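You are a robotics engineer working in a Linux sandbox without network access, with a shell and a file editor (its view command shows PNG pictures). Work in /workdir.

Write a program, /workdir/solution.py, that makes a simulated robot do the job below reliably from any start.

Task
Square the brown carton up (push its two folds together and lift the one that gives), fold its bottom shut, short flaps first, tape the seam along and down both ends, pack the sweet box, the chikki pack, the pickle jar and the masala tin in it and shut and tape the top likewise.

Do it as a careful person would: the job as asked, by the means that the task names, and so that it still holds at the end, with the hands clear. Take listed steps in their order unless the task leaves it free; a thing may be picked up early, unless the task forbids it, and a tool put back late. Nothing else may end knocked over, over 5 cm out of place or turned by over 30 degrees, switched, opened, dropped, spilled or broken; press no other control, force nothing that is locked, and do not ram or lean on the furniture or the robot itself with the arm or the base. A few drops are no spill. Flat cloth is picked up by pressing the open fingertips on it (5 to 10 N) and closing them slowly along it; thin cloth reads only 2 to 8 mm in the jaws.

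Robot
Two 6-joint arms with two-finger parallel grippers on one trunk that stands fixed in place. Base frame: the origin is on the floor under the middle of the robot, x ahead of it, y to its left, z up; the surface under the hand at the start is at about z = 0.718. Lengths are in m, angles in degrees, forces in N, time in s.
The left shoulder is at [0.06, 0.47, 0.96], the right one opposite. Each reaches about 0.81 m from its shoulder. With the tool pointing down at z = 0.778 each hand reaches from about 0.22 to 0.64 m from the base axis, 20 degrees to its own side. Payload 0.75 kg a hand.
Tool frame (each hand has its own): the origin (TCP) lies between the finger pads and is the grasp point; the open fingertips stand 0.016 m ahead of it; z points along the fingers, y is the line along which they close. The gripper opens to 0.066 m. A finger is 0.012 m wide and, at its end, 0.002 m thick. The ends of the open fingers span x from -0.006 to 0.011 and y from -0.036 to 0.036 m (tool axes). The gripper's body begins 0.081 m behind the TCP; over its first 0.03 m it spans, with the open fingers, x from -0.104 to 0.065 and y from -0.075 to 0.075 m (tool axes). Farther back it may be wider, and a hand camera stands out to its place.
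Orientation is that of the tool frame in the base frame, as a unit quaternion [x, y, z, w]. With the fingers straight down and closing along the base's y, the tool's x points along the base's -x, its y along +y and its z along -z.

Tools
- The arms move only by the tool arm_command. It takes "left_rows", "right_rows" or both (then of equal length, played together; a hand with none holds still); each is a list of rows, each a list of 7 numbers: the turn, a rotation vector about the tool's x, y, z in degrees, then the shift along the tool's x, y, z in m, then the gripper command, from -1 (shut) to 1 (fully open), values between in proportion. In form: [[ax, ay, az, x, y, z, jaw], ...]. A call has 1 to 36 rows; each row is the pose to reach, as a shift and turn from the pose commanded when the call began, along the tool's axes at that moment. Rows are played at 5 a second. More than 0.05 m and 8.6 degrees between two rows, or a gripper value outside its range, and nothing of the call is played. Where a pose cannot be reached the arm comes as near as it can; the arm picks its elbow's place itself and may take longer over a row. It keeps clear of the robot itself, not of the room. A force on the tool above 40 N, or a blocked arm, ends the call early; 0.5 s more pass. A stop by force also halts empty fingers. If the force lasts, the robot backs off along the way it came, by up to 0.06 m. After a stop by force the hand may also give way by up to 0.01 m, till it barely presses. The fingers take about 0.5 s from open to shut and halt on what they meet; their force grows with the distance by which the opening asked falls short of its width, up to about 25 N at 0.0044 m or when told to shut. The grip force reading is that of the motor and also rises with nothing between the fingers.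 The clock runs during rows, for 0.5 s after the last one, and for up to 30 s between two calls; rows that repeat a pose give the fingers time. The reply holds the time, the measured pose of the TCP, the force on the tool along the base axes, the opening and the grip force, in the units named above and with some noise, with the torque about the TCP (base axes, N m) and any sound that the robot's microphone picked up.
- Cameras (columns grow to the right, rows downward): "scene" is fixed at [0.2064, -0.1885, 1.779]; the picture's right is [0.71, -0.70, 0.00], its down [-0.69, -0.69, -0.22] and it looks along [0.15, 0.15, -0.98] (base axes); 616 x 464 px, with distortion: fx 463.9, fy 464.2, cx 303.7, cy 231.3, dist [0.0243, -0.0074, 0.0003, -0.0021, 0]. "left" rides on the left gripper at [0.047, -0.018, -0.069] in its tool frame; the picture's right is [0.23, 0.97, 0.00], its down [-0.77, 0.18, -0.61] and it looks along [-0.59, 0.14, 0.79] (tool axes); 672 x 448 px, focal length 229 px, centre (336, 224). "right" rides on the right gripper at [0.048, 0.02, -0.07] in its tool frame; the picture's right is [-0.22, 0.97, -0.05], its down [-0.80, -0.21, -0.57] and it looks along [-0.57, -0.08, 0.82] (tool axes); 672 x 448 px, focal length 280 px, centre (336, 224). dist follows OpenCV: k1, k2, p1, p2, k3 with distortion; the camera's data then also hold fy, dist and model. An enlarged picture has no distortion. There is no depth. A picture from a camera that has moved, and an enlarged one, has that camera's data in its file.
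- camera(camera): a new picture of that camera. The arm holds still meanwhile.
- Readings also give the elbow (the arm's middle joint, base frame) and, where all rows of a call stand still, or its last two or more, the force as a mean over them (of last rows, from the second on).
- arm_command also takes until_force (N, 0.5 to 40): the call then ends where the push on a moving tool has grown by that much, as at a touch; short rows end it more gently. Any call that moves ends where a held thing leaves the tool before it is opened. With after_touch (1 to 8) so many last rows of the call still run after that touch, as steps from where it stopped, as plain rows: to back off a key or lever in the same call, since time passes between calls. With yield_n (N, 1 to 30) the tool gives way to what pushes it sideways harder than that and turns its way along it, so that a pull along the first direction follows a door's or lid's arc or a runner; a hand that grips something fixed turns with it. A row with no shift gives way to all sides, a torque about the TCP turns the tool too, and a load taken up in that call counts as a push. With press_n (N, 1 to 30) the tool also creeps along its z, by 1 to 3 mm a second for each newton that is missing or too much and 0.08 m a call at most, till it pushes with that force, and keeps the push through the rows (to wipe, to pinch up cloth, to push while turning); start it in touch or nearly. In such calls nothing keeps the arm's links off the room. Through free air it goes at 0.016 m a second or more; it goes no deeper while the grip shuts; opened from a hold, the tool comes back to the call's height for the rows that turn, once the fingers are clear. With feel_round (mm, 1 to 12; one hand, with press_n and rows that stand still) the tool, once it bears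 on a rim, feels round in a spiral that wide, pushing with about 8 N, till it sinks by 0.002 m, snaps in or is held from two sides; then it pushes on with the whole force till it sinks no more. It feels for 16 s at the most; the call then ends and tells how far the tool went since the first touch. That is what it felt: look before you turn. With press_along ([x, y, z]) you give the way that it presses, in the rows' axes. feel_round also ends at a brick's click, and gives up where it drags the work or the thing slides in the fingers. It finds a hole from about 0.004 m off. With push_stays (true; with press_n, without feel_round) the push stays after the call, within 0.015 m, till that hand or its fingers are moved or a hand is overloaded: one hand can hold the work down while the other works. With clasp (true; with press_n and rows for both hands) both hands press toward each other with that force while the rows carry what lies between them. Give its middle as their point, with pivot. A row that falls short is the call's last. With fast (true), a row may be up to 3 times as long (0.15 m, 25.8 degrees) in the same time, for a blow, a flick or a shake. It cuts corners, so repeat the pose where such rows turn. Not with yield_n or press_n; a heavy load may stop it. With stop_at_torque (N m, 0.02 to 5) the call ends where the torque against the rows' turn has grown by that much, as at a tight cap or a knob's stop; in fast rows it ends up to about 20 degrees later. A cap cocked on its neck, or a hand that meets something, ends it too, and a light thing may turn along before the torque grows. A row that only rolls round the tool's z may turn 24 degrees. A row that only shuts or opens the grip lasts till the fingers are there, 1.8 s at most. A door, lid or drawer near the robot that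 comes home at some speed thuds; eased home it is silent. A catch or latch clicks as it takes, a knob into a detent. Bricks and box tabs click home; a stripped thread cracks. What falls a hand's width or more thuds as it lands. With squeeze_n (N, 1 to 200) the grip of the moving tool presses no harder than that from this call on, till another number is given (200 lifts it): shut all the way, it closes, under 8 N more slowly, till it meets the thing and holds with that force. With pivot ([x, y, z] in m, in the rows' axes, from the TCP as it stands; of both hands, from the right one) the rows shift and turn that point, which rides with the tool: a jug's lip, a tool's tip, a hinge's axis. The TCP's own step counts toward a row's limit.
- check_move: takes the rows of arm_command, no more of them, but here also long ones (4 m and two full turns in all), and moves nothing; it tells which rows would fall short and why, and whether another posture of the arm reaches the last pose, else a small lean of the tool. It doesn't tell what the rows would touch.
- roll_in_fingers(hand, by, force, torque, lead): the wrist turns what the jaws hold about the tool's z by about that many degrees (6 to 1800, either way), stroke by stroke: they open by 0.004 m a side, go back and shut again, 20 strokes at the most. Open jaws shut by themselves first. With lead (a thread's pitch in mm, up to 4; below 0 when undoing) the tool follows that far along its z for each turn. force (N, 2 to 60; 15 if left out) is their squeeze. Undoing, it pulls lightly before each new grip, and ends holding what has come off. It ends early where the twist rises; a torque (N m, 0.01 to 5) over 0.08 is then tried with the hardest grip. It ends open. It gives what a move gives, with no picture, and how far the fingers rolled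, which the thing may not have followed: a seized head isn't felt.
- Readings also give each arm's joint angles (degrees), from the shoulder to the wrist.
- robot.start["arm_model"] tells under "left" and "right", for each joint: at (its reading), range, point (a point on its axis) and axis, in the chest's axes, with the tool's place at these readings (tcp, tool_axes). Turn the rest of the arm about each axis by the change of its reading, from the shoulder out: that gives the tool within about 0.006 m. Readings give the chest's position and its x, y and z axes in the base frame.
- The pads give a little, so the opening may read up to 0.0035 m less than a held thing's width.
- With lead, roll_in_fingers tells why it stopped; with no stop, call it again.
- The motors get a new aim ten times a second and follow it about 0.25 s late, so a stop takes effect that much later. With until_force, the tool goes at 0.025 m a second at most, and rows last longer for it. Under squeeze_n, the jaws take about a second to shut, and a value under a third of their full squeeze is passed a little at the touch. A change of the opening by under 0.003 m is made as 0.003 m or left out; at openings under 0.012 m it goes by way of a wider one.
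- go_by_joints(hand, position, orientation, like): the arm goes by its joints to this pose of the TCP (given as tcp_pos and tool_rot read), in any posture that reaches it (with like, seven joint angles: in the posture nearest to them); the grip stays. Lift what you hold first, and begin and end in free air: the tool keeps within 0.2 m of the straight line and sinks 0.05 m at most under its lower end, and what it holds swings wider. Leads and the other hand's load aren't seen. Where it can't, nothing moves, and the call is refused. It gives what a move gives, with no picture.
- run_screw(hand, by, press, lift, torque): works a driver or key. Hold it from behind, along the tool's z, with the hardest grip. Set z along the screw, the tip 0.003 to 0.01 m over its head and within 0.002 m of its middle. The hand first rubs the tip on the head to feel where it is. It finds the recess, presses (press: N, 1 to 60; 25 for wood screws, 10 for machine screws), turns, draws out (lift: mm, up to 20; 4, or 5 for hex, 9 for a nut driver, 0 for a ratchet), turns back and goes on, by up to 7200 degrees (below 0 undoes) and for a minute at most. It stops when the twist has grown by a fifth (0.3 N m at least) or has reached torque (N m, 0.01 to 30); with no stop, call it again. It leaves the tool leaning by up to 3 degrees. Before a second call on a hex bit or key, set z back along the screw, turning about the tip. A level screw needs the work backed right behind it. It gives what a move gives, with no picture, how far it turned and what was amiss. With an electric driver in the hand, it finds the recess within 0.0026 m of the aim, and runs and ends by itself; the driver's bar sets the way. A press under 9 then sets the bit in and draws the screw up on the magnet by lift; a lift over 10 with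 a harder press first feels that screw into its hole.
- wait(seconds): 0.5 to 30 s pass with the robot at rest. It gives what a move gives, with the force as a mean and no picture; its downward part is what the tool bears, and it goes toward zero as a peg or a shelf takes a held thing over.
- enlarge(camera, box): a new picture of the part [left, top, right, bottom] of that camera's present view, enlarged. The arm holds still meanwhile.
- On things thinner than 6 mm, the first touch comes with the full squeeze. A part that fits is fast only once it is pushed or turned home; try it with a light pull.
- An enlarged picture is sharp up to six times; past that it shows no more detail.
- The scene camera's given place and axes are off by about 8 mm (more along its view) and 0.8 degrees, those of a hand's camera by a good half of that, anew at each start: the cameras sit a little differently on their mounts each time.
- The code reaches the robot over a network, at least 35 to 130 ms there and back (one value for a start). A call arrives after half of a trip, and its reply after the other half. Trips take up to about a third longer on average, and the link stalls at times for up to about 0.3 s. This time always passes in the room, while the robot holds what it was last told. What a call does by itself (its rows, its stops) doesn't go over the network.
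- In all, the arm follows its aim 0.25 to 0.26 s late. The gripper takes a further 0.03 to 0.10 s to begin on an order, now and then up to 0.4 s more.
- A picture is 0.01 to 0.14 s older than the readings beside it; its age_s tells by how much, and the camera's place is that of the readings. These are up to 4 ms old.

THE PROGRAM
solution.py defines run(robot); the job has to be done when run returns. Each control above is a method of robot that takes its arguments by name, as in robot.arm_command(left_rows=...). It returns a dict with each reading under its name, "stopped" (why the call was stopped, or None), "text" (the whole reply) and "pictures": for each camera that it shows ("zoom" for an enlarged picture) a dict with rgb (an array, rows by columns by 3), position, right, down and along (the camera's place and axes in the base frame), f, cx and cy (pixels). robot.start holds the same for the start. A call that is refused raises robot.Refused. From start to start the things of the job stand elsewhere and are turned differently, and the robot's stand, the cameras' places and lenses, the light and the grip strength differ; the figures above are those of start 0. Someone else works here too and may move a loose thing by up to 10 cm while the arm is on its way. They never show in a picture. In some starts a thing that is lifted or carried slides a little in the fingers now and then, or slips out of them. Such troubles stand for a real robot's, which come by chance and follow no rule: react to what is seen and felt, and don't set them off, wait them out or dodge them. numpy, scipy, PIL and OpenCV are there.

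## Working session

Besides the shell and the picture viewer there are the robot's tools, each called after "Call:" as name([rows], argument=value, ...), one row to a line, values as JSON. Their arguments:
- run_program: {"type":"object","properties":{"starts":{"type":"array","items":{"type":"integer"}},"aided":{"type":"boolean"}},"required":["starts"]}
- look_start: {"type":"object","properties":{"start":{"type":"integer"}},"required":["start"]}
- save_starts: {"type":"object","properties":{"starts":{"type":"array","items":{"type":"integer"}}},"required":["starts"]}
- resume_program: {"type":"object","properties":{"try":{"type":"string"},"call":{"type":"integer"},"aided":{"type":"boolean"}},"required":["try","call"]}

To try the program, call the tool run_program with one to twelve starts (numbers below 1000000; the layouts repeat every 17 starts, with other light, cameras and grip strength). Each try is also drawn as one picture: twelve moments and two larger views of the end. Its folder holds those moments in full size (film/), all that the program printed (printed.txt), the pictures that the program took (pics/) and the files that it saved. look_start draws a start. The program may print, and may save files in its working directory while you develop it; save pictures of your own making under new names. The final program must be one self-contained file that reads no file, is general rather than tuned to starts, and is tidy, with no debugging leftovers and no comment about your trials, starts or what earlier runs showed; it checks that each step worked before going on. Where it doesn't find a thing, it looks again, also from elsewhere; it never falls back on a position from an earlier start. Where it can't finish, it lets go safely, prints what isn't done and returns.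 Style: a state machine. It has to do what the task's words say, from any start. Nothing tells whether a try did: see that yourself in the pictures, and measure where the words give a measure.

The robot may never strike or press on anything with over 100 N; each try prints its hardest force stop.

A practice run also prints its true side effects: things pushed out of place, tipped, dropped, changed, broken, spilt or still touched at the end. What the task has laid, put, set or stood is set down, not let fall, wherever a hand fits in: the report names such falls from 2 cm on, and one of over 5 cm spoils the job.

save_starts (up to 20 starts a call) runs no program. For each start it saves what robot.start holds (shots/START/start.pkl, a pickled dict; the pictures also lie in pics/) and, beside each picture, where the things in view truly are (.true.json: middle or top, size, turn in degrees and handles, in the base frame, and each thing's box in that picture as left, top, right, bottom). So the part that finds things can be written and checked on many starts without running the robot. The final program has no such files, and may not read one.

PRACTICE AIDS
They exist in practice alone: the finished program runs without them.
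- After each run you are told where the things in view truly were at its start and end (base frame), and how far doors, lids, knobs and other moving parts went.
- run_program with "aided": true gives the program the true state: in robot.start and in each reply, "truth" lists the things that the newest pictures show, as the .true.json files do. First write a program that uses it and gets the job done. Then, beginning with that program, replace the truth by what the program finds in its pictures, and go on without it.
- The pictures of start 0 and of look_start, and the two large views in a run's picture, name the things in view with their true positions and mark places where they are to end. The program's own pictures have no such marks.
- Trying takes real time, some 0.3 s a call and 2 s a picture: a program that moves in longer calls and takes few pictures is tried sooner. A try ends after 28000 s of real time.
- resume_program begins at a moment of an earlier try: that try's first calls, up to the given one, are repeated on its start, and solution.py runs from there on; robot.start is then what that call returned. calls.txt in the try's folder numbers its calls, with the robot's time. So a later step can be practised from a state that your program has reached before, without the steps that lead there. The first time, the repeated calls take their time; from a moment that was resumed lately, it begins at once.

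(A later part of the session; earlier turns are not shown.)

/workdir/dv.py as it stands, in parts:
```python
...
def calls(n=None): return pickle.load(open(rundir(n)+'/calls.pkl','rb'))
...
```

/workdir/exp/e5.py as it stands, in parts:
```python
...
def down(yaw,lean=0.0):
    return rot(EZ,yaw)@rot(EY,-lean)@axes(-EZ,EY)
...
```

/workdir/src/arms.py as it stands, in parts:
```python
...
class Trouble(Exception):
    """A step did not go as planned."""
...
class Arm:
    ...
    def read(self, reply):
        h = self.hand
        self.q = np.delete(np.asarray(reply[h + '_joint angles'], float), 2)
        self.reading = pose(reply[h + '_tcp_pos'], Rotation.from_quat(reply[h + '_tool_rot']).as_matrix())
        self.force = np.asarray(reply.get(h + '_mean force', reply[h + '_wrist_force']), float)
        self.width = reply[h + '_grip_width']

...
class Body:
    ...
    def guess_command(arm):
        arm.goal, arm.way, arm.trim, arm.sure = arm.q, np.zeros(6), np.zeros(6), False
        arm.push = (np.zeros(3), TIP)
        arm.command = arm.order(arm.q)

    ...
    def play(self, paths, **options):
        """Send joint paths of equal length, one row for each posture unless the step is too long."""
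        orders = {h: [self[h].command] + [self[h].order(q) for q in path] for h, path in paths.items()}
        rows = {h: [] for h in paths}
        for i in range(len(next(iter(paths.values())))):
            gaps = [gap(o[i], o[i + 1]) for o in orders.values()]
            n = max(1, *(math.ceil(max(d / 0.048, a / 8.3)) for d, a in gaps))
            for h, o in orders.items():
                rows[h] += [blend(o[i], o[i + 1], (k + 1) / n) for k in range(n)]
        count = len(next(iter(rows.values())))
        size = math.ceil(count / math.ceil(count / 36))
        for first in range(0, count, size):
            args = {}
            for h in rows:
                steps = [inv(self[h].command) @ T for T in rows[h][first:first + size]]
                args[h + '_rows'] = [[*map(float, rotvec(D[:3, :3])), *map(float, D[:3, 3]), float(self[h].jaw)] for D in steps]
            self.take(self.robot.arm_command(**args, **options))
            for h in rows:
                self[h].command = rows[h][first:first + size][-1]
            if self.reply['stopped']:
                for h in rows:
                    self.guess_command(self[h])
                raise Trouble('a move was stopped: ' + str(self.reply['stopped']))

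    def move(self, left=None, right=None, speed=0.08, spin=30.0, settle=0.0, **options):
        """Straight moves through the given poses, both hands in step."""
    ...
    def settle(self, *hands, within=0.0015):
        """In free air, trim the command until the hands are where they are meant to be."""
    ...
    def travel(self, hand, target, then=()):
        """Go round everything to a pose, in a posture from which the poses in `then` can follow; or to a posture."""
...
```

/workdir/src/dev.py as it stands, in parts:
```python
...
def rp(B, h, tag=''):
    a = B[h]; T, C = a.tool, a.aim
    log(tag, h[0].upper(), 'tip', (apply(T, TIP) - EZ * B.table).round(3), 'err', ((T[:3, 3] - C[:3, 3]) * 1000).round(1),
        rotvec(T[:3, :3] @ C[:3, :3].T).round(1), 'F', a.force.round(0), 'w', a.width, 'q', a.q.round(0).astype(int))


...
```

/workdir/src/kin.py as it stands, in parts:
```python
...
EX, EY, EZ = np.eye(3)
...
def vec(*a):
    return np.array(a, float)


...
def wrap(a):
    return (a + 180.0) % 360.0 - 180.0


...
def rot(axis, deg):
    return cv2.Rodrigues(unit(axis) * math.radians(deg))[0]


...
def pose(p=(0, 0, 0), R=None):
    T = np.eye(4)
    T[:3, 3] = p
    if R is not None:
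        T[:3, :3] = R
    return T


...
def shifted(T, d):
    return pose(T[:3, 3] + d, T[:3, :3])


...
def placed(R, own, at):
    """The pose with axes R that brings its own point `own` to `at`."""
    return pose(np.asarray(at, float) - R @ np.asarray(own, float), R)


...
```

```bash
cd /workdir && cat src/vis.py src/dev.py src/devcal.py mk.py show.sh dv.py exp/e5.py
```

```text
# ---------------------------------------------------------------- shapes

LONG, WIDE, BOARD, FLAP = 0.22, 0.15, 0.0037, 0.0755
LONG_RIM, SHORT_RIM = 0.0557, 0.0518


def block(xs, ys, zs):
    return np.array([(x, y, z) for x in xs for y in ys for z in zs], float)


def drum(radius, zs, centre=(0.0, 0.0), n=28):
    a = np.arange(n) * 2 * math.pi / n
    ring = np.c_[np.cos(a), np.sin(a)] * radius + centre
    return np.vstack([np.c_[ring, np.full(n, z)] for z in zs])


def carton_parts(opening=90.0, top=(0, 0, 0, 0), bottom=(0, 0, 0, 0)):
    """The four walls, four top flaps and four bottom flaps, as corner sets.

    The frame is that of the squared carton: origin in its middle, x along the seam, z to the top.
    The order is +y, +x, -y, -x; the +y wall stays put as the opening angle changes."""
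    rise = vec(cosd(opening), -sind(opening), 0) * WIDE
    a, b = vec(-LONG / 2, WIDE / 2, 0), vec(LONG / 2, WIDE / 2, 0)
    folds = [a, b, b + rise, a + rise, a]
    walls, tops, bottoms = [], [], []
    for i in range(4):
        along = unit(folds[i + 1] - folds[i])
        T = pose((folds[i] + folds[i + 1]) / 2, np.column_stack([along, (-along[1], along[0], 0), EZ]))
        half, rim = ((LONG / 2, LONG_RIM), (WIDE / 2, SHORT_RIM))[i % 2]
        walls.append(apply(T, block((-half, half), (0, BOARD), (-rim, rim))))
        leaf = block((0.003 - half, half - 0.003), (-BOARD / 2, BOARD / 2), (0, FLAP))
        for out, angle, up in ((tops, top[i], 1), (bottoms, bottom[i], -1)):
            out.append(apply(T, (leaf @ rot(EX, angle).T + (0, BOARD / 2, rim)) * (1, 1, up)))
    return walls + tops + bottoms


def lying(x, y, yaw, table):
    """The carton's frame when its +y wall lies on the table with its middle at x, y."""
    return pose((x, y, table + BOARD + WIDE / 2), rot(EZ, yaw) @ rot(EX, -90))


# ---------------------------------------------------------------- pictures

class View:
    """A picture with its camera."""

    def __init__(self, picture):
        self.rgb = np.asarray(picture['rgb']).astype(np.float32)
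        self.focal = vec(picture['f'], picture.get('fy', picture['f']))
        self.centre = vec(picture['cx'], picture['cy']) - 0.5
        self.dist = picture.get('dist')
        u, _, vt = np.linalg.svd(np.column_stack([picture[k] for k in ('right', 'down', 'along')]))
        self.given = pose(picture['position'], u @ vt)
        self.pose = self.given
        self.white = np.zeros(2)
        self.hidden = np.zeros(self.rgb.shape[:2], np.uint8)
        logs = np.log(cv2.GaussianBlur(self.rgb, (0, 0), 0.8) + 4.0)
        self.tint = logs[..., :2] - logs[..., 1:]

    def project(self, pts, camera=None):
        c = apply(inv(self.pose if camera is None else camera), pts)
        xy = c[..., :2] / np.maximum(c[..., 2:], 0.004)
        if self.dist is not None:
            k1, k2, p1, p2, k3 = self.dist
            x, y = xy[..., 0], xy[..., 1]
            r = np.minimum(x * x + y * y, 2.0)
            g = 1 + r * (k1 + r * (k2 + r * k3))
            xy = np.stack([x * g + 2 * p1 * x * y + p2 * (r + 2 * x * x),
                           y * g + p1 * (r + 2 * y * y) + 2 * p2 * x * y], -1)
        return xy * self.focal + self.centre

    def rays(self, px):
        xy = (np.asarray(px, float).reshape(-1, 2) - self.centre) / self.focal
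        if self.dist is not None:
            xy = cv2.undistortPoints(xy[:, None], np.eye(3), np.asarray(self.dist, float))[:, 0]
        return np.c_[xy, np.ones(len(xy))] @ self.pose[:3, :3].T

    def on_level(self, px, z):
        d, o = self.rays(px), self.pose[:3, 3]
        return o + d * ((z - o[2]) / d[:, 2:])


def sample(image, px, outside=0.0):
    px = np.clip(px, -3e4, 3e4).astype(np.float32)
    return cv2.remap(image, px[..., 0], px[..., 1], cv2.INTER_LINEAR, borderMode=cv2.BORDER_CONSTANT, borderValue=outside)


def outline(view, parts, spacing=5.0):
    """Points on the outline of convex parts: the two corners they lie between, how far along, pixel and normal."""
    h, w = view.hidden.shape
    back = inv(view.pose)
    hulls, found, first = [], [], 0
    for k, part in enumerate(parts):
        depth = apply(back, part)[:, 2]
        px = view.project(part)
        ring = cv2.convexHull(px.astype(np.float32), returnPoints=False)[:, 0]
        side = px[np.roll(ring, -1)] - px[ring]
        length = np.linalg.norm(side, axis=1) + 1e-9
        normal = np.c_[side[:, 1], -side[:, 0]] / length[:, None]
        hulls.append((normal, (normal * px[ring]).sum(1)))
        for i, j, n, size in zip(ring, np.roll(ring, -1), normal, length):
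            count = min(int(size / spacing + 0.6), 150)
            if count and min(depth[i], depth[j]) > 0.004:
                s = (np.arange(count) + 0.5) / count
                t = s * depth[i] / (s * depth[i] + (1 - s) * depth[j])
                found.append(np.c_[np.full((count, 3), (k, first + i, first + j)), t, np.tile(n, (count, 1))])
        first += len(part)
    if not found:
        return np.zeros((0, 2), int), np.zeros((0, 1)), np.zeros((0, 2)), np.zeros((0, 2))
    found = np.vstack(found)
    ends, t, normal = found[:, 1:3].astype(int), found[:, 3:4], found[:, 4:]
    corners = np.vstack(parts)
    px = view.project(corners[ends[:, 0]] * (1 - t) + corners[ends[:, 1]] * t)
    keep = (px > 3).all(1) & (px < (w - 4, h - 4)).all(1)
    for k, (n, c) in enumerate(hulls):
        for out in (0.3, 4.0):
            keep &= (found[:, 0] == k) | (((px + out * normal) @ n.T - c).max(1) > 0)
    return ends[keep], t[keep], px[keep], normal[keep]


def find_edges(view, member, px, normal, reach):
    """Along each normal, the place where the thing's colour ends, and whether there is one."""
    band = 4
    steps = np.arange(-reach - band - 1, reach + band + 2)
    line = px[:, None] + steps[None, :, None] * normal[:, None]
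    total = np.cumsum(sample(member, line), 1)
    at = np.arange(band + 1, len(steps) - band - 1)
    drop = (total[:, at - 1] - total[:, at - 1 - band] - total[:, at + band] + total[:, at]) / band
    blocked = ndimage.maximum_filter1d(sample(view.hidden, line, 1), 2 * band + 1, axis=1)[:, at] > 0
    drop[blocked] = 0
    best = np.argmax(drop * (1 - 0.3 * (steps[at] / reach) ** 2), 1)
    rows = np.arange(len(px))
    fine = steps[at][best][:, None] + np.arange(-3.5, 3.6, 0.5)
    colour = sample(view.rgb, px[:, None] + fine[..., None] * normal[:, None])
    change = np.linalg.norm(colour[:, 2:] - colour[:, :-2], axis=2)
    change = np.maximum(change - 0.6 * change.max(1, keepdims=True), 0) + 1e-6
    offset = (fine[:, 1:-1] * change).sum(1) / change.sum(1)
    return px + offset[:, None] * normal, drop[rows, best] > 0.35, ~blocked[:, reach]


def fit_outline(model, start, spread, sights, reaches=(24, 12, 6, 4)):
    """Fit a shape's parameters to its outline in some pictures.

    model(p) gives the convex parts and each picture's camera pose; sights pairs views with colour maps.
    Returns the parameters, the share of the visible outline that fits, and the edges that were found."""
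    start, spread = np.asarray(start, float), np.asarray(spread, float)
    x = np.zeros(len(start))
    for reach in reaches:
        parts, cameras = model(start + x * spread)
        edges, seen = [], 0
        for (view, member), camera in zip(sights, cameras):
            view.pose = camera
            ends, t, px, normal = outline(view, parts)
            if len(px):
                px, good, open_to_view = find_edges(view, member, px, normal, reach)
                seen += (good | open_to_view).sum()
                ends, t, px, normal = ends[good], t[good], px[good], normal[good]
            edges.append((ends, t, px, normal))
        if sum(len(e[1]) for e in edges) < 8:
            return start, 0.0, edges

        def misses(x):
            parts, cameras = model(start + x * spread)
            c = np.vstack(parts)
            return np.concatenate([((view.project(c[ends[:, 0]] * (1 - t) + c[ends[:, 1]] * t, camera) - px) * normal).sum(1)
                                   for (view, _), camera, (ends, t, px, normal) in zip(sights, cameras, edges)])

        x, miss = solve(misses, x, max(0.8, reach / 5))
    return start + x * spread, float((np.abs(miss) < 2.0).sum() / max(seen, 1)), edges


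def solve(misses, x, scale, rounds=3):
    """Robust least squares of misses(x) / scale, with a unit prior on x."""
    for _ in range(rounds):
        r = misses(x)
        J = np.column_stack([(misses(x + 1e-3 * e) - r) / 1e-3 for e in np.eye(len(x))])
        step = np.zeros(len(x))
        for soft in (4, 2, 1, 1):
            weight = 0.25 / (scale ** 2 + ((r + J @ step) / soft) ** 2)
            step = np.linalg.solve(J.T @ (J * weight[:, None]) + np.eye(len(x)), -J.T @ (weight * r) - x)
        x = x + step
    return x, misses(x)


def ramp(x, lo, hi):
    return np.clip((x - lo) / (hi - lo), 0, 1).astype(np.float32)


def card_map(view):
    a, b = np.moveaxis(view.tint - view.white, 2, 0)
    return ramp(a + b, 0.2, 0.45) * ramp(b, 0.05, 0.15) * ramp(a, 0.04, 0.12)


import pickle, traceback, time
np.set_printoptions(precision=4, suppress=True, linewidth=200)
_LOG = []
_CALLS = []


def log(*a):
    _LOG.append(f'[{len(_CALLS)+CALL0}] ' + ' '.join(str(x) for x in a))


class Spy:
    def __init__(self, robot):
        self._r = robot
        self.start = robot.start
        self.Refused = robot.Refused
        self.truth = {t['name']: t for t in robot.start.get('truth', [])}

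    def __getattr__(self, name):
        f = getattr(self._r, name)

        def g(**kw):
            try:
                r = f(**kw)
            except self.Refused as e:
                _CALLS.append((name, kw, {'refused': str(e)}))
                log('REFUSED', name, e)
                raise
            rec = {k: v for k, v in r.items() if k != 'pictures'}
            rec['pictures'] = {c: {k: v for k, v in p.items() if k != 'rgb'} for c, p in r.get('pictures', {}).items()}
            _CALLS.append((name, kw, rec))
            self.fresh = set()
            for line in r['text'].split('\n'):
                if name in ('arm_command', 'wait', 'go_by_joints') and not line.startswith(('time_s', 'left_', 'right_', 'chest', 'left joints allow', 'right joints allow', 'pictures')):
                    log('TEXT', line)
            for t in r.get('truth', []):
                self.truth[t['name']] = t
                self.fresh.add(t['name'])
            return r
        return g

    def angles(self):
        return ' '.join(''.join(w[0] for w in n.split()[2:]).upper() + f"={t['now']:.0f}" + ('' if n in self.fresh else '?')
                        for n, t in sorted(self.truth.items()) if 'now' in t)

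    def thing(self, n):
        t = self.truth.get(n)
        return None if t is None else f"{n}{'' if n in self.fresh else '?'} c={t['centre']} yaw={t['yaw']} tilt={t['tilt']} z={t['foot_top_z']}"


def rep(A, h, tag=''):
    T, C = A.tool(h), A.cmd[h]
    log(tag, h[0].upper(), 'p', T[:3, 3].round(3), 'err', ((T[:3, 3] - C[:3, 3]) * 1000).round(1), rotvec(T[:3, :3] @ C[:3, :3].T).round(1),
        'F', A.force(h), 'w', A.width(h), A.last[h + '_grasp_force'])


_MARKS = {}


def mark(name, state):
    _MARKS[name] = (len(_CALLS) + CALL0, pickle.dumps(state))
    log('MARK', name)


def run(robot):
    spy = Spy(robot)
    try:
        main(spy)
    except Exception:
        log(traceback.format_exc())
        print(traceback.format_exc()[-600:])
    finally:
        open('log.txt', 'w').write('\n'.join(_LOG) + '\n')
        pickle.dump(_CALLS, open('calls.pkl', 'wb'))
        pickle.dump(_MARKS, open('marks.pkl', 'wb'))


def box_at(robot, X, half):
    p = SCENE; d = np.asarray(X) - p['position']; z = d @ p['along']
    u = p['cx'] + p['f'] * (d @ p['right']) / z; v = p['cy'] + p['f'] * (d @ p['down']) / z; h = half * p['f'] / z; w = h * 616 / 464
    u = min(max(u, w), 616 - w); v = min(max(v, h), 464 - h)
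    return [int(u - w), int(v - h), int(u + w), int(v + h)]


SCENE = None


def snap(robot, X, half=0.2):
    global SCENE
    if SCENE is None:
        SCENE = robot.start.get('pictures', {}).get('scene') or robot.camera(camera='scene')['pictures']['scene']
    return robot.enlarge(camera='scene', box=box_at(robot, X, half))


def rp(B, h, tag=''):
    a = B[h]; T, C = a.tool, a.aim
    log(tag, h[0].upper(), 'tip', (apply(T, TIP) - EZ * B.table).round(3), 'err', ((T[:3, 3] - C[:3, 3]) * 1000).round(1),
        rotvec(T[:3, :3] @ C[:3, :3].T).round(1), 'F', a.force.round(0), 'w', a.width, 'q', a.q.round(0).astype(int))


def truth_boxes(robot, B, extra=None):
    for n, t in {**(extra or {}), **robot.truth}.items():
        if 'foot_top_z' in t and n != 'brown carton':
            B.things[n] = (pose(t['centre'], rot(EZ, t['yaw'])), np.array(t['size']) / 2)


def dev_body(robot, cal):
    if STATE is not None:
        B, tr, ex = pickle.loads(STATE)
        B2 = Body.__new__(Body); B2.__dict__.update(B); B2.robot = robot
        for h in HANDS:
            a = Arm.__new__(Arm); a.__dict__.update(B2.arms[h]); B2.arms[h] = a
        robot.truth = {**tr, **robot.truth}; robot.fresh = set()
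        return B2, ex
    B = Body(robot)
    for h in HANDS:
        B[h].calibrate(np.array(cal[h][0])); B[h].mount = np.array(cal[h][1])
    B.table = cal['carton'][3]
    truth_boxes(robot, B, cal['truth'])
    return B, None


def dmark(name, B, ex=None):
    B.rest()
    d = {k: v for k, v in B.__dict__.items() if k not in ('robot', 'reply')}
    d['arms'] = {h: a.__dict__ for h, a in B.arms.items()}
    mark(name, (d, B.robot.truth, ex))

CAL={2: {'left': ([0.00576, 0.00045, -0.0035, -0.41207, 0.23287, 0.01533, -0.44901, -0.18857, -0.0095, 0.91034, 2.10587, -2.95268, 0.00015, -7e-05, 0.0005, -0.58465, 0.12831, 0.42373], [[0.279629, -0.717971, -0.637436, 0.060979], [0.957352, 0.258774, 0.1285, -0.018046], [0.072693, -0.646184, 0.759712, -0.075097], [0.0, 0.0, 0.0, 1.0]]), 'right': ([-0.00147, 0.00113, -0.00014, 0.08874, -0.08256, 0.01514, 0.43428, 0.07691, 0.27901, -1.99442, -0.73758, -0.71109, -0.00149, 0.0004, 0.0014, 0.32787, 0.07739, -0.2578], [[-0.355918, -0.784548, -0.507746, 0.055182], [0.934461, -0.304767, -0.184121, 0.011708], [-0.010292, -0.540001, 0.841601, -0.064472], [0.0, 0.0, 0.0, 1.0]]), 'carton': [0.4672, -0.0703, -84.4387, 0.7109], 'truth': {'brown carton': {'name': 'brown carton', 'centre': [0.467, -0.07, 0.713], 'size': [0.22, 0.111, 0.004], 'yaw': -84.0, 'tilt': 0, 'foot_top_z': [0.711, 0.715]}, 'sweet box': {'name': 'sweet box', 'centre': [0.398, 0.142, 0.728], 'size': [0.113, 0.049, 0.034], 'yaw': 170.0, 'tilt': 0, 'foot_top_z': [0.711, 0.745]}, 'chikki pack': {'name': 'chikki pack', 'centre': [0.403, 0.253, 0.725], 'size': [0.084, 0.046, 0.027], 'yaw': 167.0, 'tilt': 0, 'foot_top_z': [0.711, 0.738]}, 'pickle jar': {'name': 'pickle jar', 'centre': [0.271, 0.347, 0.74], 'size': [0.055, 0.055, 0.058], 'yaw': 69.0, 'tilt': 0, 'foot_top_z': [0.711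, 0.769]}, 'masala tin': {'name': 'masala tin', 'centre': [0.287, 0.13, 0.734], 'size': [0.051, 0.051, 0.045], 'yaw': -77.0, 'tilt': 0, 'foot_top_z': [0.711, 0.756]}, 'red tape gun': {'name': 'red tape gun', 'centre': [0.501, -0.437, 0.74], 'size': [0.307, 0.125, 0.058], 'yaw': 9.0, 'tilt': 0, 'foot_top_z': [0.711, 0.769], 'handles': [[0.411, -0.468, 0.74]]}, 'leaflet': {'name': 'leaflet', 'centre': [0.827, -0.089, 0.844], 'size': [0.42, 0.193, 0.265], 'yaw': -88.0, 'tilt': 0, 'foot_top_z': [0.711, 0.977]}}}, 13: {'left': ([-0.00501, 0.00244, -0.00392, -0.34676, 0.11549, 0.00091, -0.02596, -0.07533, -0.38272, 0.79739, -1.36602, 0.6612, 0.00042, -0.00076, -0.00049, -0.01912, 0.23536, -0.24567], [[0.241544, -0.747018, -0.619371, 0.046843], [0.970234, 0.174468, 0.16795, -0.009075], [-0.017401, -0.641502, 0.766924, -0.066338], [0.0, 0.0, 0.0, 1.0]]), 'right': ([0.00292, -0.00108, -0.00028, 0.08261, -0.59452, 0.00882, 0.22279, 0.61882, 0.07314, -0.45855, 0.62176, 1.63325, -0.00028, 0.0001, 0.00025, 0.64618, 0.114, 0.3803], [[-0.252572, -0.762896, -0.595145, 0.05058], [0.963925, -0.251789, -0.086319, 0.017057], [-0.083998, -0.595477, 0.798969, -0.068224], [0.0, 0.0, 0.0, 1.0]]), 'carton': [0.452, -0.0088, -81.9237, 0.7253], 'truth': {'brown carton': {'name': 'brown carton', 'centre': [0.452, -0.009, 0.727], 'size': [0.22, 0.111, 0.004], 'yaw': -82.0, 'tilt': 0, 'foot_top_z': [0.725, 0.729]}, 'sweet box': {'name': 'sweet box', 'centre': [0.499, 0.338, 0.744], 'size': [0.113, 0.049, 0.037], 'yaw': 19.0, 'tilt': 0, 'foot_top_z': [0.725, 0.763]}, 'chikki pack': {'name': 'chikki pack', 'centre': [0.317, 0.323, 0.74], 'size': [0.086, 0.048, 0.029], 'yaw': 97.0, 'tilt': 0, 'foot_top_z': [0.725, 0.755]}, 'pickle jar': {'name': 'pickle jar', 'centre': [0.397, 0.206, 0.752], 'size': [0.051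, 0.051, 0.054], 'yaw': -170.0, 'tilt': 0, 'foot_top_z': [0.725, 0.779]}, 'masala tin': {'name': 'masala tin', 'centre': [0.298, 0.195, 0.749], 'size': [0.055, 0.055, 0.048], 'yaw': -173.0, 'tilt': 0, 'foot_top_z': [0.725, 0.774]}, 'red tape gun': {'name': 'red tape gun', 'centre': [0.492, -0.376, 0.754], 'size': [0.307, 0.125, 0.058], 'yaw': 27.0, 'tilt': 0, 'foot_top_z': [0.725, 0.783], 'handles': [[0.417, -0.434, 0.754]]}, 'leaflet': {'name': 'leaflet', 'centre': [0.809, -0.034, 0.858], 'size': [0.42, 0.193, 0.265], 'yaw': -92.0, 'tilt': 0, 'foot_top_z': [0.725, 0.991]}}}, 16: {'left': ([0.00254, -0.00302, -0.0022, -0.05196, -0.19044, -0.02342, 0.90532, 0.3931, 0.01341, -2.94295, 0.43773, 3.17112, 0.00083, -0.00078, -0.00018, -0.36736, -0.00538, -0.4263], [[0.306772, -0.756884, -0.577077, 0.059116], [0.946064, 0.308855, 0.097835, -0.022898], [0.104183, -0.575964, 0.810809, -0.078552], [0.0, 0.0, 0.0, 1.0]]), 'right': ([-0.00631, -0.00131, -0.00185, 0.06352, 0.67684, 0.00123, 0.03761, -0.59796, -0.29886, 0.04374, -1.38401, 0.48402, -0.00108, 0.00049, 0.00074, 0.16725, 0.07363, 0.19404], [[-0.192911, -0.749104, -0.633742, 0.043726], [0.981171, -0.153494, -0.117234, 0.009307], [-0.009455, -0.644425, 0.764609, -0.056707], [0.0, 0.0, 0.0, 1.0]]), 'carton': [0.3938, -0.0932, -82.1634, 0.7143], 'truth': {'brown carton': {'name': 'brown carton', 'centre': [0.394, -0.093, 0.716], 'size': [0.22, 0.111, 0.004], 'yaw': -82.0, 'tilt': 0, 'foot_top_z': [0.715, 0.718]}, 'sweet box': {'name': 'sweet box', 'centre': [0.416, 0.066, 0.732], 'size': [0.123, 0.053, 0.034], 'yaw': -168.0, 'tilt': 0, 'foot_top_z': [0.715, 0.748]}, 'chikki pack': {'name': 'chikki pack', 'centre': [0.444, 0.218, 0.728], 'size': [0.095, 0.053, 0.027], 'yaw': -6.0, 'tilt': 0, 'foot_top_z': [0.715, 0.741]}, 'pickle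 jar': {'name': 'pickle jar', 'centre': [0.286, 0.163, 0.744], 'size': [0.056, 0.056, 0.059], 'yaw': 24.0, 'tilt': 0, 'foot_top_z': [0.715, 0.774]}, 'masala tin': {'name': 'masala tin', 'centre': [0.553, 0.075, 0.737], 'size': [0.05, 0.05, 0.045], 'yaw': -136.0, 'tilt': 0, 'foot_top_z': [0.715, 0.76]}, 'leaflet': {'name': 'leaflet', 'centre': [0.84, -0.144, 0.847], 'size': [0.42, 0.193, 0.265], 'yaw': -83.0, 'tilt': 0, 'foot_top_z': [0.715, 0.98]}, 'red tape gun': {'name': 'red tape gun', 'centre': [0.585, -0.372, 0.744], 'size': [0.307, 0.125, 0.058], 'yaw': 10.0, 'tilt': 0, 'foot_top_z': [0.715, 0.773], 'handles': [[0.496, -0.405, 0.744]]}}}}
#!/usr/bin/env python3
"""mk.py exp.py [run mark] : build solution.py from parts"""
import sys,pickle,glob,re
exp=open(sys.argv[1]).read()
m=re.match(r'#parts (.*)',exp)
parts=m.group(1).split() if m else ['kin','arms0','dev']
src=''.join(open(f'src/{p}.py').read() for p in parts)
call0,state=0,None
if len(sys.argv)>2:
    d=glob.glob(f'runs/{int(sys.argv[2]):03d}_*')[0]
    call0,state=pickle.load(open(d+'/marks.pkl','rb'))[sys.argv[3]]
    print('resume',d,'call',call0)
src+=f'\nCALL0={call0}\nSTATE={state!r}\n'+exp
open('solution.py','w').write(src)
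compile(src,'solution.py','exec')
#!/bin/bash
# show.sh cols scale [skip]: log + montage of the last run
cd /workdir; d=$(ls -d runs/* | sort -t/ -k2 -n | tail -1); echo $d; date +%T; cat $d/log.txt | cut -c1-220
rm -f tmp/a.png; ./mont.py tmp/a.png ${1:-4} ${2:-0.6} $(ls $d/pics/*.png | sort -t/ -k4 -n | grep -v /000_ | tail -n +${3:-1})
import sys,json,glob,pickle,os
sys.path.insert(0,'/workdir/src')
from kin import *
exec(open('/workdir/src/vis.py').read())
from PIL import Image
np.set_printoptions(precision=4,suppress=True,linewidth=200)
def rundir(n=None):
    if isinstance(n,tuple): return glob.glob(f'/workdir/runs/{n[0]:03d}_*start{n[1]}')[0]
    return sorted(glob.glob('/workdir/runs/*'),key=lambda s:int(os.path.basename(s).split('_')[0]))[-1] if n is None else glob.glob(f'/workdir/runs/{n:03d}_*')[0]
def loadpic(f):
    f=f.rsplit('.',1)[0]
    p={k:(np.array(v) if isinstance(v,list) else v) for k,v in json.load(open(f+'.json')).items()}
    p['rgb']=np.array(Image.open(f+'.png').convert('RGB')); return p
def campose(p):
    R=np.column_stack([p['right'],p['down'],p['along']]);U,_,V=np.linalg.svd(R)
    return pose(p['position'],U@V)
def proj(p,X,C=None):
    c=apply(inv(campose(p) if C is None else C),X); x=c[...,0]/c[...,2]; y=c[...,1]/c[...,2]
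    if 'dist' in p:
        k1,k2,p1,p2,k3=p['dist']; r=x*x+y*y; g=1+k1*r+k2*r*r+k3*r**3
        x,y=x*g+2*p1*x*y+p2*(r+2*x*x),y*g+p1*(r+2*y*y)+2*p2*x*y
    return np.stack([p['cx']+p['f']*x,p['cy']+p.get('fy',p['f'])*y],-1)
def back(p,uv,z):
    C=campose(p); d=C[:3,:3]@vec((uv[0]-p['cx'])/p['f'],(uv[1]-p['cy'])/p['f'],1)
    return C[:3,3]+d*(z-C[2,3])/d[2]
def ortho(p,o,ex,ey,xr,yr,res=0.0005,grid=0.01,gamma=1.0):
    xs=np.arange(xr[0],xr[1],res); ys=np.arange(yr[1],yr[0],-res)
    X=o+xs[None,:,None]*ex+ys[:,None,None]*ey
    uv=proj(p,X).astype(np.float32)
    im=cv2.remap(p['rgb'],uv[...,0],uv[...,1],cv2.INTER_CUBIC)
    im=(255*(im/255.)**gamma).astype(np.uint8)
    if grid:
        ov=im.copy()
        for k in range(int(np.ceil(xr[0]/grid)),int(xr[1]/grid)+1):
            c=int(round((k*grid-xr[0])/res)); cv2.line(ov,(c,0),(c,im.shape[0]),(255,255,0) if k%5==0 else (0,255,255),1)
        for k in range(int(np.ceil(yr[0]/grid)),int(yr[1]/grid)+1):
            c=int(round((yr[1]-k*grid)/res)); cv2.line(ov,(0,c),(im.shape[1],c),(255,255,0) if k%5==0 else (0,255,255),1)
        im=cv2.addWeighted(im,0.75,ov,0.25,0)
        for k in range(int(np.ceil(xr[0]/grid)),int(xr[1]/grid)+1):
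            if k%5==0: cv2.putText(im,f'{k*grid*1000:.0f}',(int((k*grid-xr[0])/res)+2,12),0,0.4,(255,255,0))
        for k in range(int(np.ceil(yr[0]/grid)),int(yr[1]/grid)+1):
            if k%5==0: cv2.putText(im,f'{k*grid*1000:.0f}',(2,int((yr[1]-k*grid)/res)-2),0,0.4,(255,255,0))
    return im
def save(ims,f='/workdir/tmp/a.png',cols=None):
    if isinstance(ims,np.ndarray): ims=[ims]
    cols=cols or len(ims); w=max(i.shape[1] for i in ims); h=max(i.shape[0] for i in ims)
    M=np.zeros((h*((len(ims)+cols-1)//cols),w*cols,3),np.uint8)
    for k,i in enumerate(ims): M[k//cols*h:k//cols*h+i.shape[0],k%cols*w:k%cols*w+i.shape[1]]=i if i.ndim==3 else i[...,None]
    Image.fromarray(M).save(f)
def pics(n=None,kind=''):
    return sorted(glob.glob(rundir(n)+f'/pics/*{kind}.png'),key=lambda s:int(os.path.basename(s).split('_')[0]))
def calls(n=None): return pickle.load(open(rundir(n)+'/calls.pkl','rb'))
def toolof(r,h): return pose(r[h+'_tcp_pos'],Rotation.from_quat(r[h+'_tool_rot']).as_matrix())

def overlay(view,parts,edges=None,col=(0,255,0)):
    im=np.clip(view.rgb,0,255).astype(np.uint8).copy()
    for p in outline(view,parts,2)[2]: im[int(round(p[1])),int(round(p[0]))]=col
    if edges is not None:
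        for p in edges[2]:
            cv2.circle(im,(int(round(p[0])),int(round(p[1]))),1,(255,0,255),-1)
    return im
def alltruth(s):
    T={}
    for c in ['scene','left','right']:
        for t in json.load(open(f'/workdir/shots/{s}/pics/000_{c}.true.json'))['things']: T[t['name']]=t
    return T
#parts kin vis arms dev devcal
def down(yaw,lean=0.0):
    return rot(EZ,yaw)@rot(EY,-lean)@axes(-EZ,EY)
def shift_good(B,robot,name,to,yaw2=None):
    t=robot.truth[name]; c=np.array(t['centre']); yaw=t['yaw'] if t['size'][0]>0.07 else -30
    yaw=wrap(2*(yaw+30))/2-30
    T=placed(down(yaw),(0.004,0,0),vec(c[0],c[1],max(c[2],B.table+0.022)))
    box=B.things.pop(name)
    B.travel('left',shifted(T,EZ*0.07)); B.settle('left'); B.move(left=T); rp(B,'left',name)
    B.grip('left',0,10); B.move(left=shifted(T,EZ*0.1)); rp(B,'left','up'); log(robot.thing(name))
    U=pose((*to,T[2,3]+0.002),down(yaw if yaw2 is None else yaw2))
    B.move(left=[shifted(U,EZ*0.1)],speed=0.15); B.move(left=U); B.grip('left',OPEN); B.move(left=shifted(U,EZ*0.08))
    B.things[name]=(U@inv(T)@box[0],box[1]); log(robot.thing(name))
def main(robot):
    cal=CAL[2]; B,ex=dev_body(robot,cal)
    def st(t): log(t,robot.angles(),robot.thing('brown carton'))
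    x,y,yaw,zt=cal['carton']
    o=vec(x,y,zt); u=rot(EZ,yaw)@EX; v=np.cross(EZ,u)
    P=lambda a,b,z:o+a*u+b*v+z*EZ
    shift_good(B,robot,'chikki pack',(0.55,0.48),-90)
    shift_good(B,robot,'sweet box',(0.44,0.48),-90)
    shift_good(B,robot,'masala tin',(0.32,0.48),0)
    # drag the flat carton left with the right hand
    T=placed(down(yaw+90),TIP,P(0.075,0,0.0125))
    B.travel('right',shifted(T,EZ*0.04)); B.settle('right'); rp(B,'right'); B.move(right=T,speed=0.04); rp(B,'right')
    B.press('right',-4*EZ); rp(B,'right','press4')
    B.press('right',-8*EZ); rp(B,'right','press8')
    B.press('right',-4*EZ); rp(B,'right','press4')
    B.move(right=placed(down(0),TIP,vec(0.43,-0.075,zt+0.0125)),speed=0.04); rp(B,'right');st('dragged')
    B.press('right',0*EZ); B.move(right=shifted(B['right'].aim,EZ*0.05)); rp(B,'right')
    B.travel('right',pose((0.43,-0.3,0.85),down(0)))
    robot.camera(camera='scene'); st('seen')
    dmark('flat',B)
```

```bash
cd /workdir && ls runs runs/008* runs/008*/film; cat runs/008*/log.txt | cut -c1-260; cat > tmp/t.py <<'E'
from dv import *
C=calls(8)
for n,kw,r in C[-4:]:
    print(n,{k:(np.round(v[-1],3) if 'rows' in k else v) for k,v in kw.items()},len(kw.get('left_rows',[])))
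    print(r['text'][:900])
E
python3 tmp/t.py
```

```text
runs:
002_start0
003_start13
004_start2
005_start2
006_start2
007_start13
007_start16
007_start2
008_start2

runs/008_start2:
calls.pkl
calls.txt
film
film.png
log.txt
marks.pkl
pics
printed.txt
solution.py

runs/008_start2/film:
00_0s.png
01_8s.png
02_8s.png
03_13s.png
04_21s.png
05_21s.png
06_28s.png
07_28s.png
08_33s.png
09_40s.png
10_40s.png
11_42s.png
[3] chikki pack L tip [0.401 0.255 0.005] err [-2.1  2.4 -0.6] [ 0.4  0.2 -0.2] F [-8.  5.  6.] w 0.0659 q [ 33  35 108  -1  36  23]
[5] up L tip [0.401 0.255 0.103] err [-1.4  2.1 -3.1] [ 0.3  0.4 -0. ] F [-0.  0. -9.] w 0.0458 q [ 33  22 106  -1  50  23]
[5] chikki pack c=[0.403, 0.255, 0.822] yaw=167.0 tilt=0 z=[0.809, 0.836]
[9] chikki pack c=[0.552, 0.485, 0.725] yaw=90.0 tilt=0 z=[0.711, 0.738]
[11] sweet box L tip [0.396 0.143 0.005] err [-2.   1.  -1.3] [0.3 0.4 0. ] F [-7.  8.  5.] w 0.0657 q [45 43 90 -1 45 38]
[13] up L tip [0.396 0.142 0.102] err [-2.   0.  -4.2] [0.3 0.4 0.1] F [-0.  0. -9.] w 0.0481 q [45 32 88 -1 58 38]
[13] sweet box c=[0.397, 0.142, 0.825] yaw=170.0 tilt=0 z=[0.808, 0.843]
[17] sweet box c=[0.442, 0.484, 0.728] yaw=90.0 tilt=0 z=[0.711, 0.745]
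[20] TEXT stops so far: 1, the hardest at 40 N
[20] TEXT stopped in row 5 (left hand): the force on the tool passed its limit at 40 N (the readings are from after the stop); the commanded pose is now the measured one
[20] Traceback (most recent call last):
  File "solution.py", line 703, in run
    main(spy)
    ~~~~^^^^^
  File "solution.py", line 789, in main
    shift_good(B,robot,'masala tin',(0.32,0.48),0)
    ~~~~~~~~~~^^^^^^^^^^^^^^^^^^^^^^^^^^^^^^^^^^^^
  File "solution.py", line 776, in shift_good
    B.travel('left',shifted(T,EZ*0.07)); B.settle('left'); B.move(left=T); rp(B,'left',name)
                                                           ~~~~~~^^^^^^^^
  File "solution.py", line 520, in move
    self.play(paths, **options)
    ~~~~~~~~~^^^^^^^^^^^^^^^^^^
  File "solution.py", line 504, in play
    raise Trouble('a move was stopped: ' + str(self.reply['stopped']))
<run_path>.Trouble: a move was stopped: stopped in row 5 (left hand): the force on the tool passed its limit at 40 N (the readings are from after the stop); the commanded pose is now the measured one

arm_command {'left_rows': array([-1.747,  0.073, -0.139,  0.001,  0.009, -0.094,  1.   ])} 5
time_s: 36.2
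left_tcp_pos: [0.4402, 0.4798, 0.8167]
left_tool_rot: [0.693, 0.721, 0.013, 0.003]
left_wrist_force: [-1.3, 0.4, -7.7]
left_ft_torque: [-0.03, -0.27, 0.0]
left_grip_width: 0.0659
left_grasp_force: 0.1
left_joint angles: [-1.1, 19.8, 0.0, 113.5, -1.2, 45.4, -88.0]
left_elbow: [0.2168, 0.473, 1.2221]
right_tcp_pos: [0.3341, -0.1166, 0.9991]
right_tool_rot: [-0.001, 1.0, -0.006, -0.005]
right_wrist_force: [-3.9, -3.4, -2.6]
right_ft_torque: [0.27, -0.27, -0.08]
right_grip_width: 0.0659
right_grasp_force: 0.0
right_joint angles: [52.2, 18.4, 0.0, 76.7, 0.1, 85.8, 52.1]
right_elbow: [0.1529, -0.3498, 1.2259]
left joints allow a turn about the tool's z of: [80.0, -260.0]
chest position: [-0.0001, 0.0001, 0.9599]
chest axes: [[1.0, 0.0, 0.0], [0.0, 1.0, 0.0], [0.0, 0.0, 1.0]]
arm_command {'left_rows': array([  3.463,  -1.478, -60.18 ,  -0.356,  -0.176,   0.009,   1.   ])} 15
time_s: 39.8
left_tcp_pos: [0.2865, 0.1254, 0.8051]
left_tool_rot: [0.238, 0.971, -0.004, 0.014]
left_wrist_force: [-5.1, 10.0, 2.5]
left_ft_torque: [0.06, 0.16, 0.02]
left_grip_width: 0.0659
left_grasp_force: 0.0
left_joint angles: [57.0, 25.6, 0.0, 106.2, -0.9, 46.8, 30.0]
left_elbow: [0.1598, 0.3161, 1.2049]
right_tcp_pos: [0.3341, -0.1166, 0.9991]
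right_tool_rot: [-0.001, 1.0, -0.006, -0.005]
right_wrist_force: [-3.7, -3.5, -2.7]
right_ft_torque: [0.22, -0.26, 0.01]
right_grip_width: 0.0659
right_grasp_force: 0.0
right_joint angles: [52.2, 18.4, 0.0, 76.7, 0.1, 85.8, 52.1]
right_elbow: [0.1529, -0.3498, 1.2259]
left joints allow a turn about the tool's z of: [200.0, -140.0]
chest position: [-0.0001, 0.0001, 0.9599]
chest axes: [[1.0, 0.0, 0.0], [0.0, 1.0, 0.0], [0.0, 0.0, 1.0]]
arm_command {'left_rows': array([ 0.573, -0.789,  0.367, -0.004, -0.003, -0.   ,  1.   ])} 2
time_s: 40.7
left_tcp_pos: [0.2888, 0.1213, 0.8052]
left_tool_rot: [0.24, 0.97, -0.01, 0.02]
left_wrist_force: [-6.0, 10.4, 3.7]
left_ft_torque: [0.28, 0.11, 0.01]
left_grip_width: 0.0659
left_grasp_force: 0.0
left_joint angles: [57.1, 25.8, 0.0, 105.8, -1.0, 45.9, 29.9]
left_elbow: [0.16, 0.3149, 1.204]
right_tcp_pos: [0.3341, -0.1166, 0.9991]
right_tool_rot: [-0.001, 1.0, -0.006, -0.005]
right_wrist_force: [-3.8, -4.2, -2.3]
right_ft_torque: [0.17, -0.26, -0.03]
right_grip_width: 0.0659
right_grasp_force: 0.1
right_joint angles: [52.2, 18.4, 0.0, 76.7, 0.1, 85.8, 52.1]
right_elbow: [0.1529, -0.3498, 1.2259]
left joints allow a turn about the tool's z of: [200.0, -140.0]
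chest position: [-0.0001, 0.0001, 0.9599]
chest axes: [[1.0, 0.0, 0.0], [0.0, 1.0, 0.0], [0.0, 0.0, 1.0]]
arm_command {'left_rows': array([-0.219,  0.481, -0.045,  0.007,  0.004,  0.071,  1.   ])} 5
time_s: 42.2
left_tcp_pos: [0.2884, 0.12, 0.7698]
left_tool_rot: [0.244, 0.97, -0.015, 0.02]
left_wrist_force: [-2.0, 3.2, 2.2]
left_ft_torque: [-0.42, -0.01, -0.03]
left_grip_width: 0.0657
left_grasp_force: 0.0
left_joint angles: [57.0, 30.4, 0.0, 106.5, -0.4, 40.3, 29.1]
left_elbow: [0.1711, 0.299, 1.188]
right_tcp_pos: [0.3341, -0.1167, 0.9991]
right_tool_rot: [-0.001, 1.0, -0.006, -0.005]
right_wrist_force: [-3.6, -3.5, -3.1]
right_ft_torque: [0.2, -0.26, -0.07]
right_grip_width: 0.0659
right_grasp_force: 0.1
right_joint angles: [52.2, 18.4, 0.0, 76.7, 0.1, 85.8, 52.1]
right_elbow: [0.1529, -0.3498, 1.2259]
left joints allow a turn about the tool's z of: [200.0, -140.0]
chest position: [-0.0001, 0.0001, 0.9599]
chest axes: [[1.0, 0.0, 0.0], [0.0, 1.0, 0.0], [0.0, 0.0, 1.0]]
stops so far: 1, the hardest at 40 N
stopped in row 5 (left hand): the force on the tool passed its limit at 40
```

View /workdir/shots/2/pics/000_scene.png

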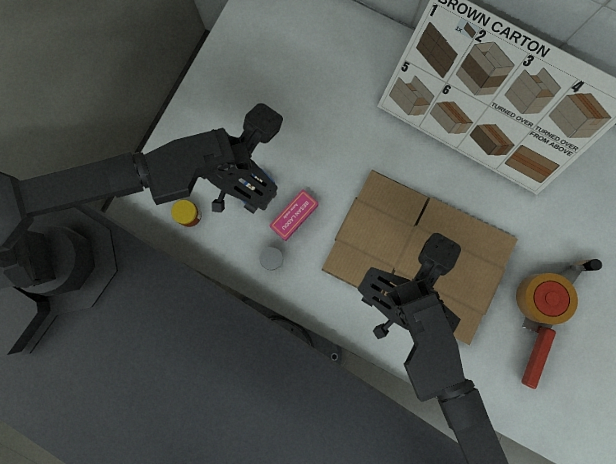

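```bash
cd /workdir && cat runs/008*/printed.txt | tail -20 | cut -c1-300; cat > tmp/t.py <<'E'
from dv import *
C=calls(8)
for i,(n,kw,r) in enumerate(C):
    print(i+1,n,r['time_s'],r['left_tcp_pos'],[(t['centre'],t['yaw']) for t in r.get('truth',[]) if t['name']=='masala tin'])
E
python3 tmp/t.py
```

```text
76, in shift_good
    B.travel('left',shifted(T,EZ*0.07)); B.settle('left'); B.move(left=T); rp(B,'left',name)
                                                           ~~~~~~^^^^^^^^
  File "solution.py", line 520, in move
    self.play(paths, **options)
    ~~~~~~~~~^^^^^^^^^^^^^^^^^^
  File "solution.py", line 504, in play
    raise Trouble('a move was stopped: ' + str(self.reply['stopped']))
<run_path>.Trouble: a move was stopped: stopped in row 5 (left hand): the force on the tool passed its limit at 40 N (the readings are from after the stop); the commanded pose is now the measured one

1 go_by_joints 0.8 [0.3572, 0.2183, 0.9927] [([0.287, 0.13, 0.734], -77.0)]
2 arm_command 2.9 [0.4066, 0.2487, 0.8067] [([0.287, 0.13, 0.734], -77.0)]
3 arm_command 4.5 [0.4048, 0.2509, 0.7349] [([0.287, 0.13, 0.734], -77.0)]
4 arm_command 7.6 [0.4061, 0.2504, 0.7343] [([0.287, 0.13, 0.734], -77.0)]
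5 arm_command 9.6 [0.4057, 0.2503, 0.8324] [([0.287, 0.13, 0.734], -77.0)]
6 arm_command 12.8 [0.5483, 0.4804, 0.8401] [([0.287, 0.13, 0.734], -77.0)]
7 arm_command 14.7 [0.5522, 0.481, 0.7398] [([0.287, 0.13, 0.734], -77.0)]
8 arm_command 16.1 [0.5523, 0.4811, 0.7393] [([0.287, 0.13, 0.734], -77.0)]
9 arm_command 17.7 [0.551, 0.4813, 0.8176] [([0.287, 0.13, 0.734], -77.0)]
10 arm_command 21.4 [0.4007, 0.136, 0.8032] [([0.287, 0.13, 0.734], -77.0)]
11 arm_command 23.0 [0.3988, 0.1378, 0.7331] [([0.287, 0.13, 0.734], -77.0)]
12 arm_command 25.8 [0.3997, 0.1363, 0.7331] [([0.287, 0.13, 0.734], -77.0)]
13 arm_command 27.7 [0.3989, 0.1362, 0.8302] [([0.287, 0.13, 0.734], -77.0)]
14 arm_command 31.1 [0.4401, 0.4794, 0.8386] [([0.287, 0.13, 0.734], -77.0)]
15 arm_command 33.0 [0.4431, 0.4799, 0.7403] [([0.287, 0.13, 0.734], -77.0)]
16 arm_command 34.6 [0.4423, 0.4802, 0.7392] [([0.287, 0.13, 0.734], -77.0)]
17 arm_command 36.2 [0.4402, 0.4798, 0.8167] [([0.287, 0.13, 0.734], -77.0)]
18 arm_command 39.8 [0.2865, 0.1254, 0.8051] [([0.264, 0.074, 0.734], -80.0)]
19 arm_command 40.7 [0.2888, 0.1213, 0.8052] [([0.264, 0.074, 0.734], -80.0)]
20 arm_command 42.2 [0.2884, 0.12, 0.7698] [([0.264, 0.074, 0.734], -80.0)]
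```

```bash
cd /workdir && python3 - <<'E'
s=open('src/arms.py').read()
s=s.replace("""                for h in rows:
                    self.guess_command(self[h])
                raise Trouble('a move was stopped""","""                for h in rows:
                    self.guess_command(self[h])
                    self[h].command = self[h].reading
                raise Trouble('a move was stopped""")
open('src/arms.py','w').write(s)
s=open('exp/e5.py').read()
s=s.replace("""    t=robot.truth[name]; c=np.array(t['centre']); yaw=t['yaw'] if t['size'][0]>0.07 else -30
    yaw=wrap(2*(yaw+30))/2-30
    T=placed(down(yaw),(0.004,0,0),vec(c[0],c[1],max(c[2],B.table+0.022)))
    box=B.things.pop(name)
    B.travel('left',shifted(T,EZ*0.07)); B.settle('left'); B.move(left=T); rp(B,'left',name)
""","""    B.things.pop(name)
    for k in range(3):
        t=robot.truth[name]; c=np.array(t['centre']); yaw=t['yaw'] if t['size'][0]>0.07 else -30
        yaw=wrap(2*(yaw+30))/2-30
        T=placed(down(yaw),(0.004,0,0),vec(c[0],c[1],max(c[2],B.table+0.022)))
        B.travel('left',shifted(T,EZ*0.07))
        if np.linalg.norm(np.array(robot.truth[name]['centre'])-c)<0.003: break
    box=(pose(t['centre'], rot(EZ, t['yaw'])), np.array(t['size']) / 2)
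    B.settle('left'); B.move(left=T); rp(B,'left',name)
""")
open('exp/e5.py','w').write(s)
E
./mk.py exp/e5.py
```

```text
(no output)
```

Call:
run_program(starts=[2], aided=true)

```text
start 2: the program ran to its end; ended at 73 s after 39 calls; force stops 0; side effects: none; picture: runs/009_start2/film.png
truly, at the start (base frame, m): brown carton middle [0.467, -0.07, 0.713], turned -84.0 degrees; sweet box middle [0.398, 0.142, 0.728], turned 170.0 degrees; brown carton inside top [0.418, -0.075, 0.79], turned -84.0 degrees; chikki pack middle [0.403, 0.253, 0.725], turned 167.0 degrees; pickle jar middle [0.271, 0.347, 0.74], turned 69.0 degrees; masala tin middle [0.287, 0.13, 0.734], turned -77.0 degrees; brown carton front bottom flap middle [0.374, -0.079, 0.713], turned to 0.0 degrees (shut 90.0, open 0.0); brown carton left bottom flap middle [0.374, -0.044, 0.719], turned to 0.0 degrees (shut 90.0, open 0.0); brown carton back bottom flap middle [0.388, -0.229, 0.722], turned to 0.0 degrees (shut 90.0, open 0.0); brown carton left wall middle [0.464, -0.035, 0.719], turned to 2.0 degrees (shut 90.0, open 0.0); brown carton back wall middle [0.482, -0.22, 0.722], turned to 178.0 degrees (shut 90.0, open 0.0); brown carton left top flap middle [0.553, -0.027, 0.719], turned to 0.0 degrees (shut 90.0, open 0.0); brown carton front top flap middle [0.561, -0.061, 0.713], turned to 0.0 degrees (shut 90.0, open 0.0); brown carton back top flap middle [0.575, -0.21, 0.722], turned to 0.0 degrees (shut 90.0, open 0.0); red tape gun middle [0.501, -0.437, 0.74], turned 9.0 degrees
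truly, at the end (base frame, m): brown carton middle [0.433, -0.007, 0.713], turned -86.0 degrees; sweet box middle [0.442, 0.485, 0.728], turned 90.0 degrees; brown carton inside top [0.384, -0.01, 0.79], turned -86.0 degrees; chikki pack middle [0.55, 0.484, 0.725], turned 90.0 degrees; pickle jar middle [0.271, 0.347, 0.74], turned 69.0 degrees; masala tin middle [0.317, 0.482, 0.734], turned -47.0 degrees; brown carton right wall middle [0.446, -0.191, 0.716], turned to 2.0 degrees (shut 90.0, open 0.0); brown carton right bottom flap middle [0.356, -0.197, 0.716], turned to -0.0 degrees (shut 90.0, open 0.0); brown carton back wall middle [0.443, -0.156, 0.722], turned to 178.0 degrees (shut 90.0, open 0.0); red tape gun middle [0.501, -0.437, 0.74], turned 9.0 degrees; brown carton back bottom flap middle [0.35, -0.163, 0.722], turned to 0.0 degrees (shut 90.0, open 0.0); brown carton back top flap middle [0.537, -0.15, 0.722], turned to 0.0 degrees (shut 90.0, open 0.0); brown carton front bottom flap middle [0.339, -0.013, 0.713], turned to 0.0 degrees (shut 90.0, open 0.0); brown carton front top flap middle [0.527, 0.0, 0.713], turned to 0.0 degrees (shut 90.0, open 0.0); brown carton left wall middle [0.431, 0.028, 0.719], turned to 2.0 degrees (shut 90.0, open 0.0); brown carton left bottom flap middle [0.341, 0.022, 0.719], turned to 0.0 degrees (shut 90.0, open 0.0)
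truly, parts that move: brown carton front bottom flap turns from 90 (shut) to 0 (open) degrees: 0 at the start, 0 to 0 on the way, 0 at the end; brown carton left bottom flap turns from 90 (shut) to 0 (open) degrees: 0 at the start, 0 to 0 on the way, 0 at the end; brown carton back bottom flap turns from 90 (shut) to 0 (open) degrees: 0 at the start, 0 to 0 on the way, 0 at the end; brown carton left wall turns from 90 (shut) to 0 (open) degrees: 2 at the start, 2 to 2 on the way, 2 at the end; brown carton back wall turns from 90 (shut) to 0 (open) degrees: 178 at the start, 178 to 178 on the way, 178 at the end; brown carton left top flap turns from 90 (shut) to 0 (open) degrees: 0 at the start, 0 to 0 on the way, 0 at the end; brown carton front top flap turns from 90 (shut) to 0 (open) degrees: 0 at the start, 0 to 0 on the way, 0 at the end; brown carton back top flap turns from 90 (shut) to 0 (open) degrees: 0 at the start, 0 to 0 on the way, 0 at the end
```

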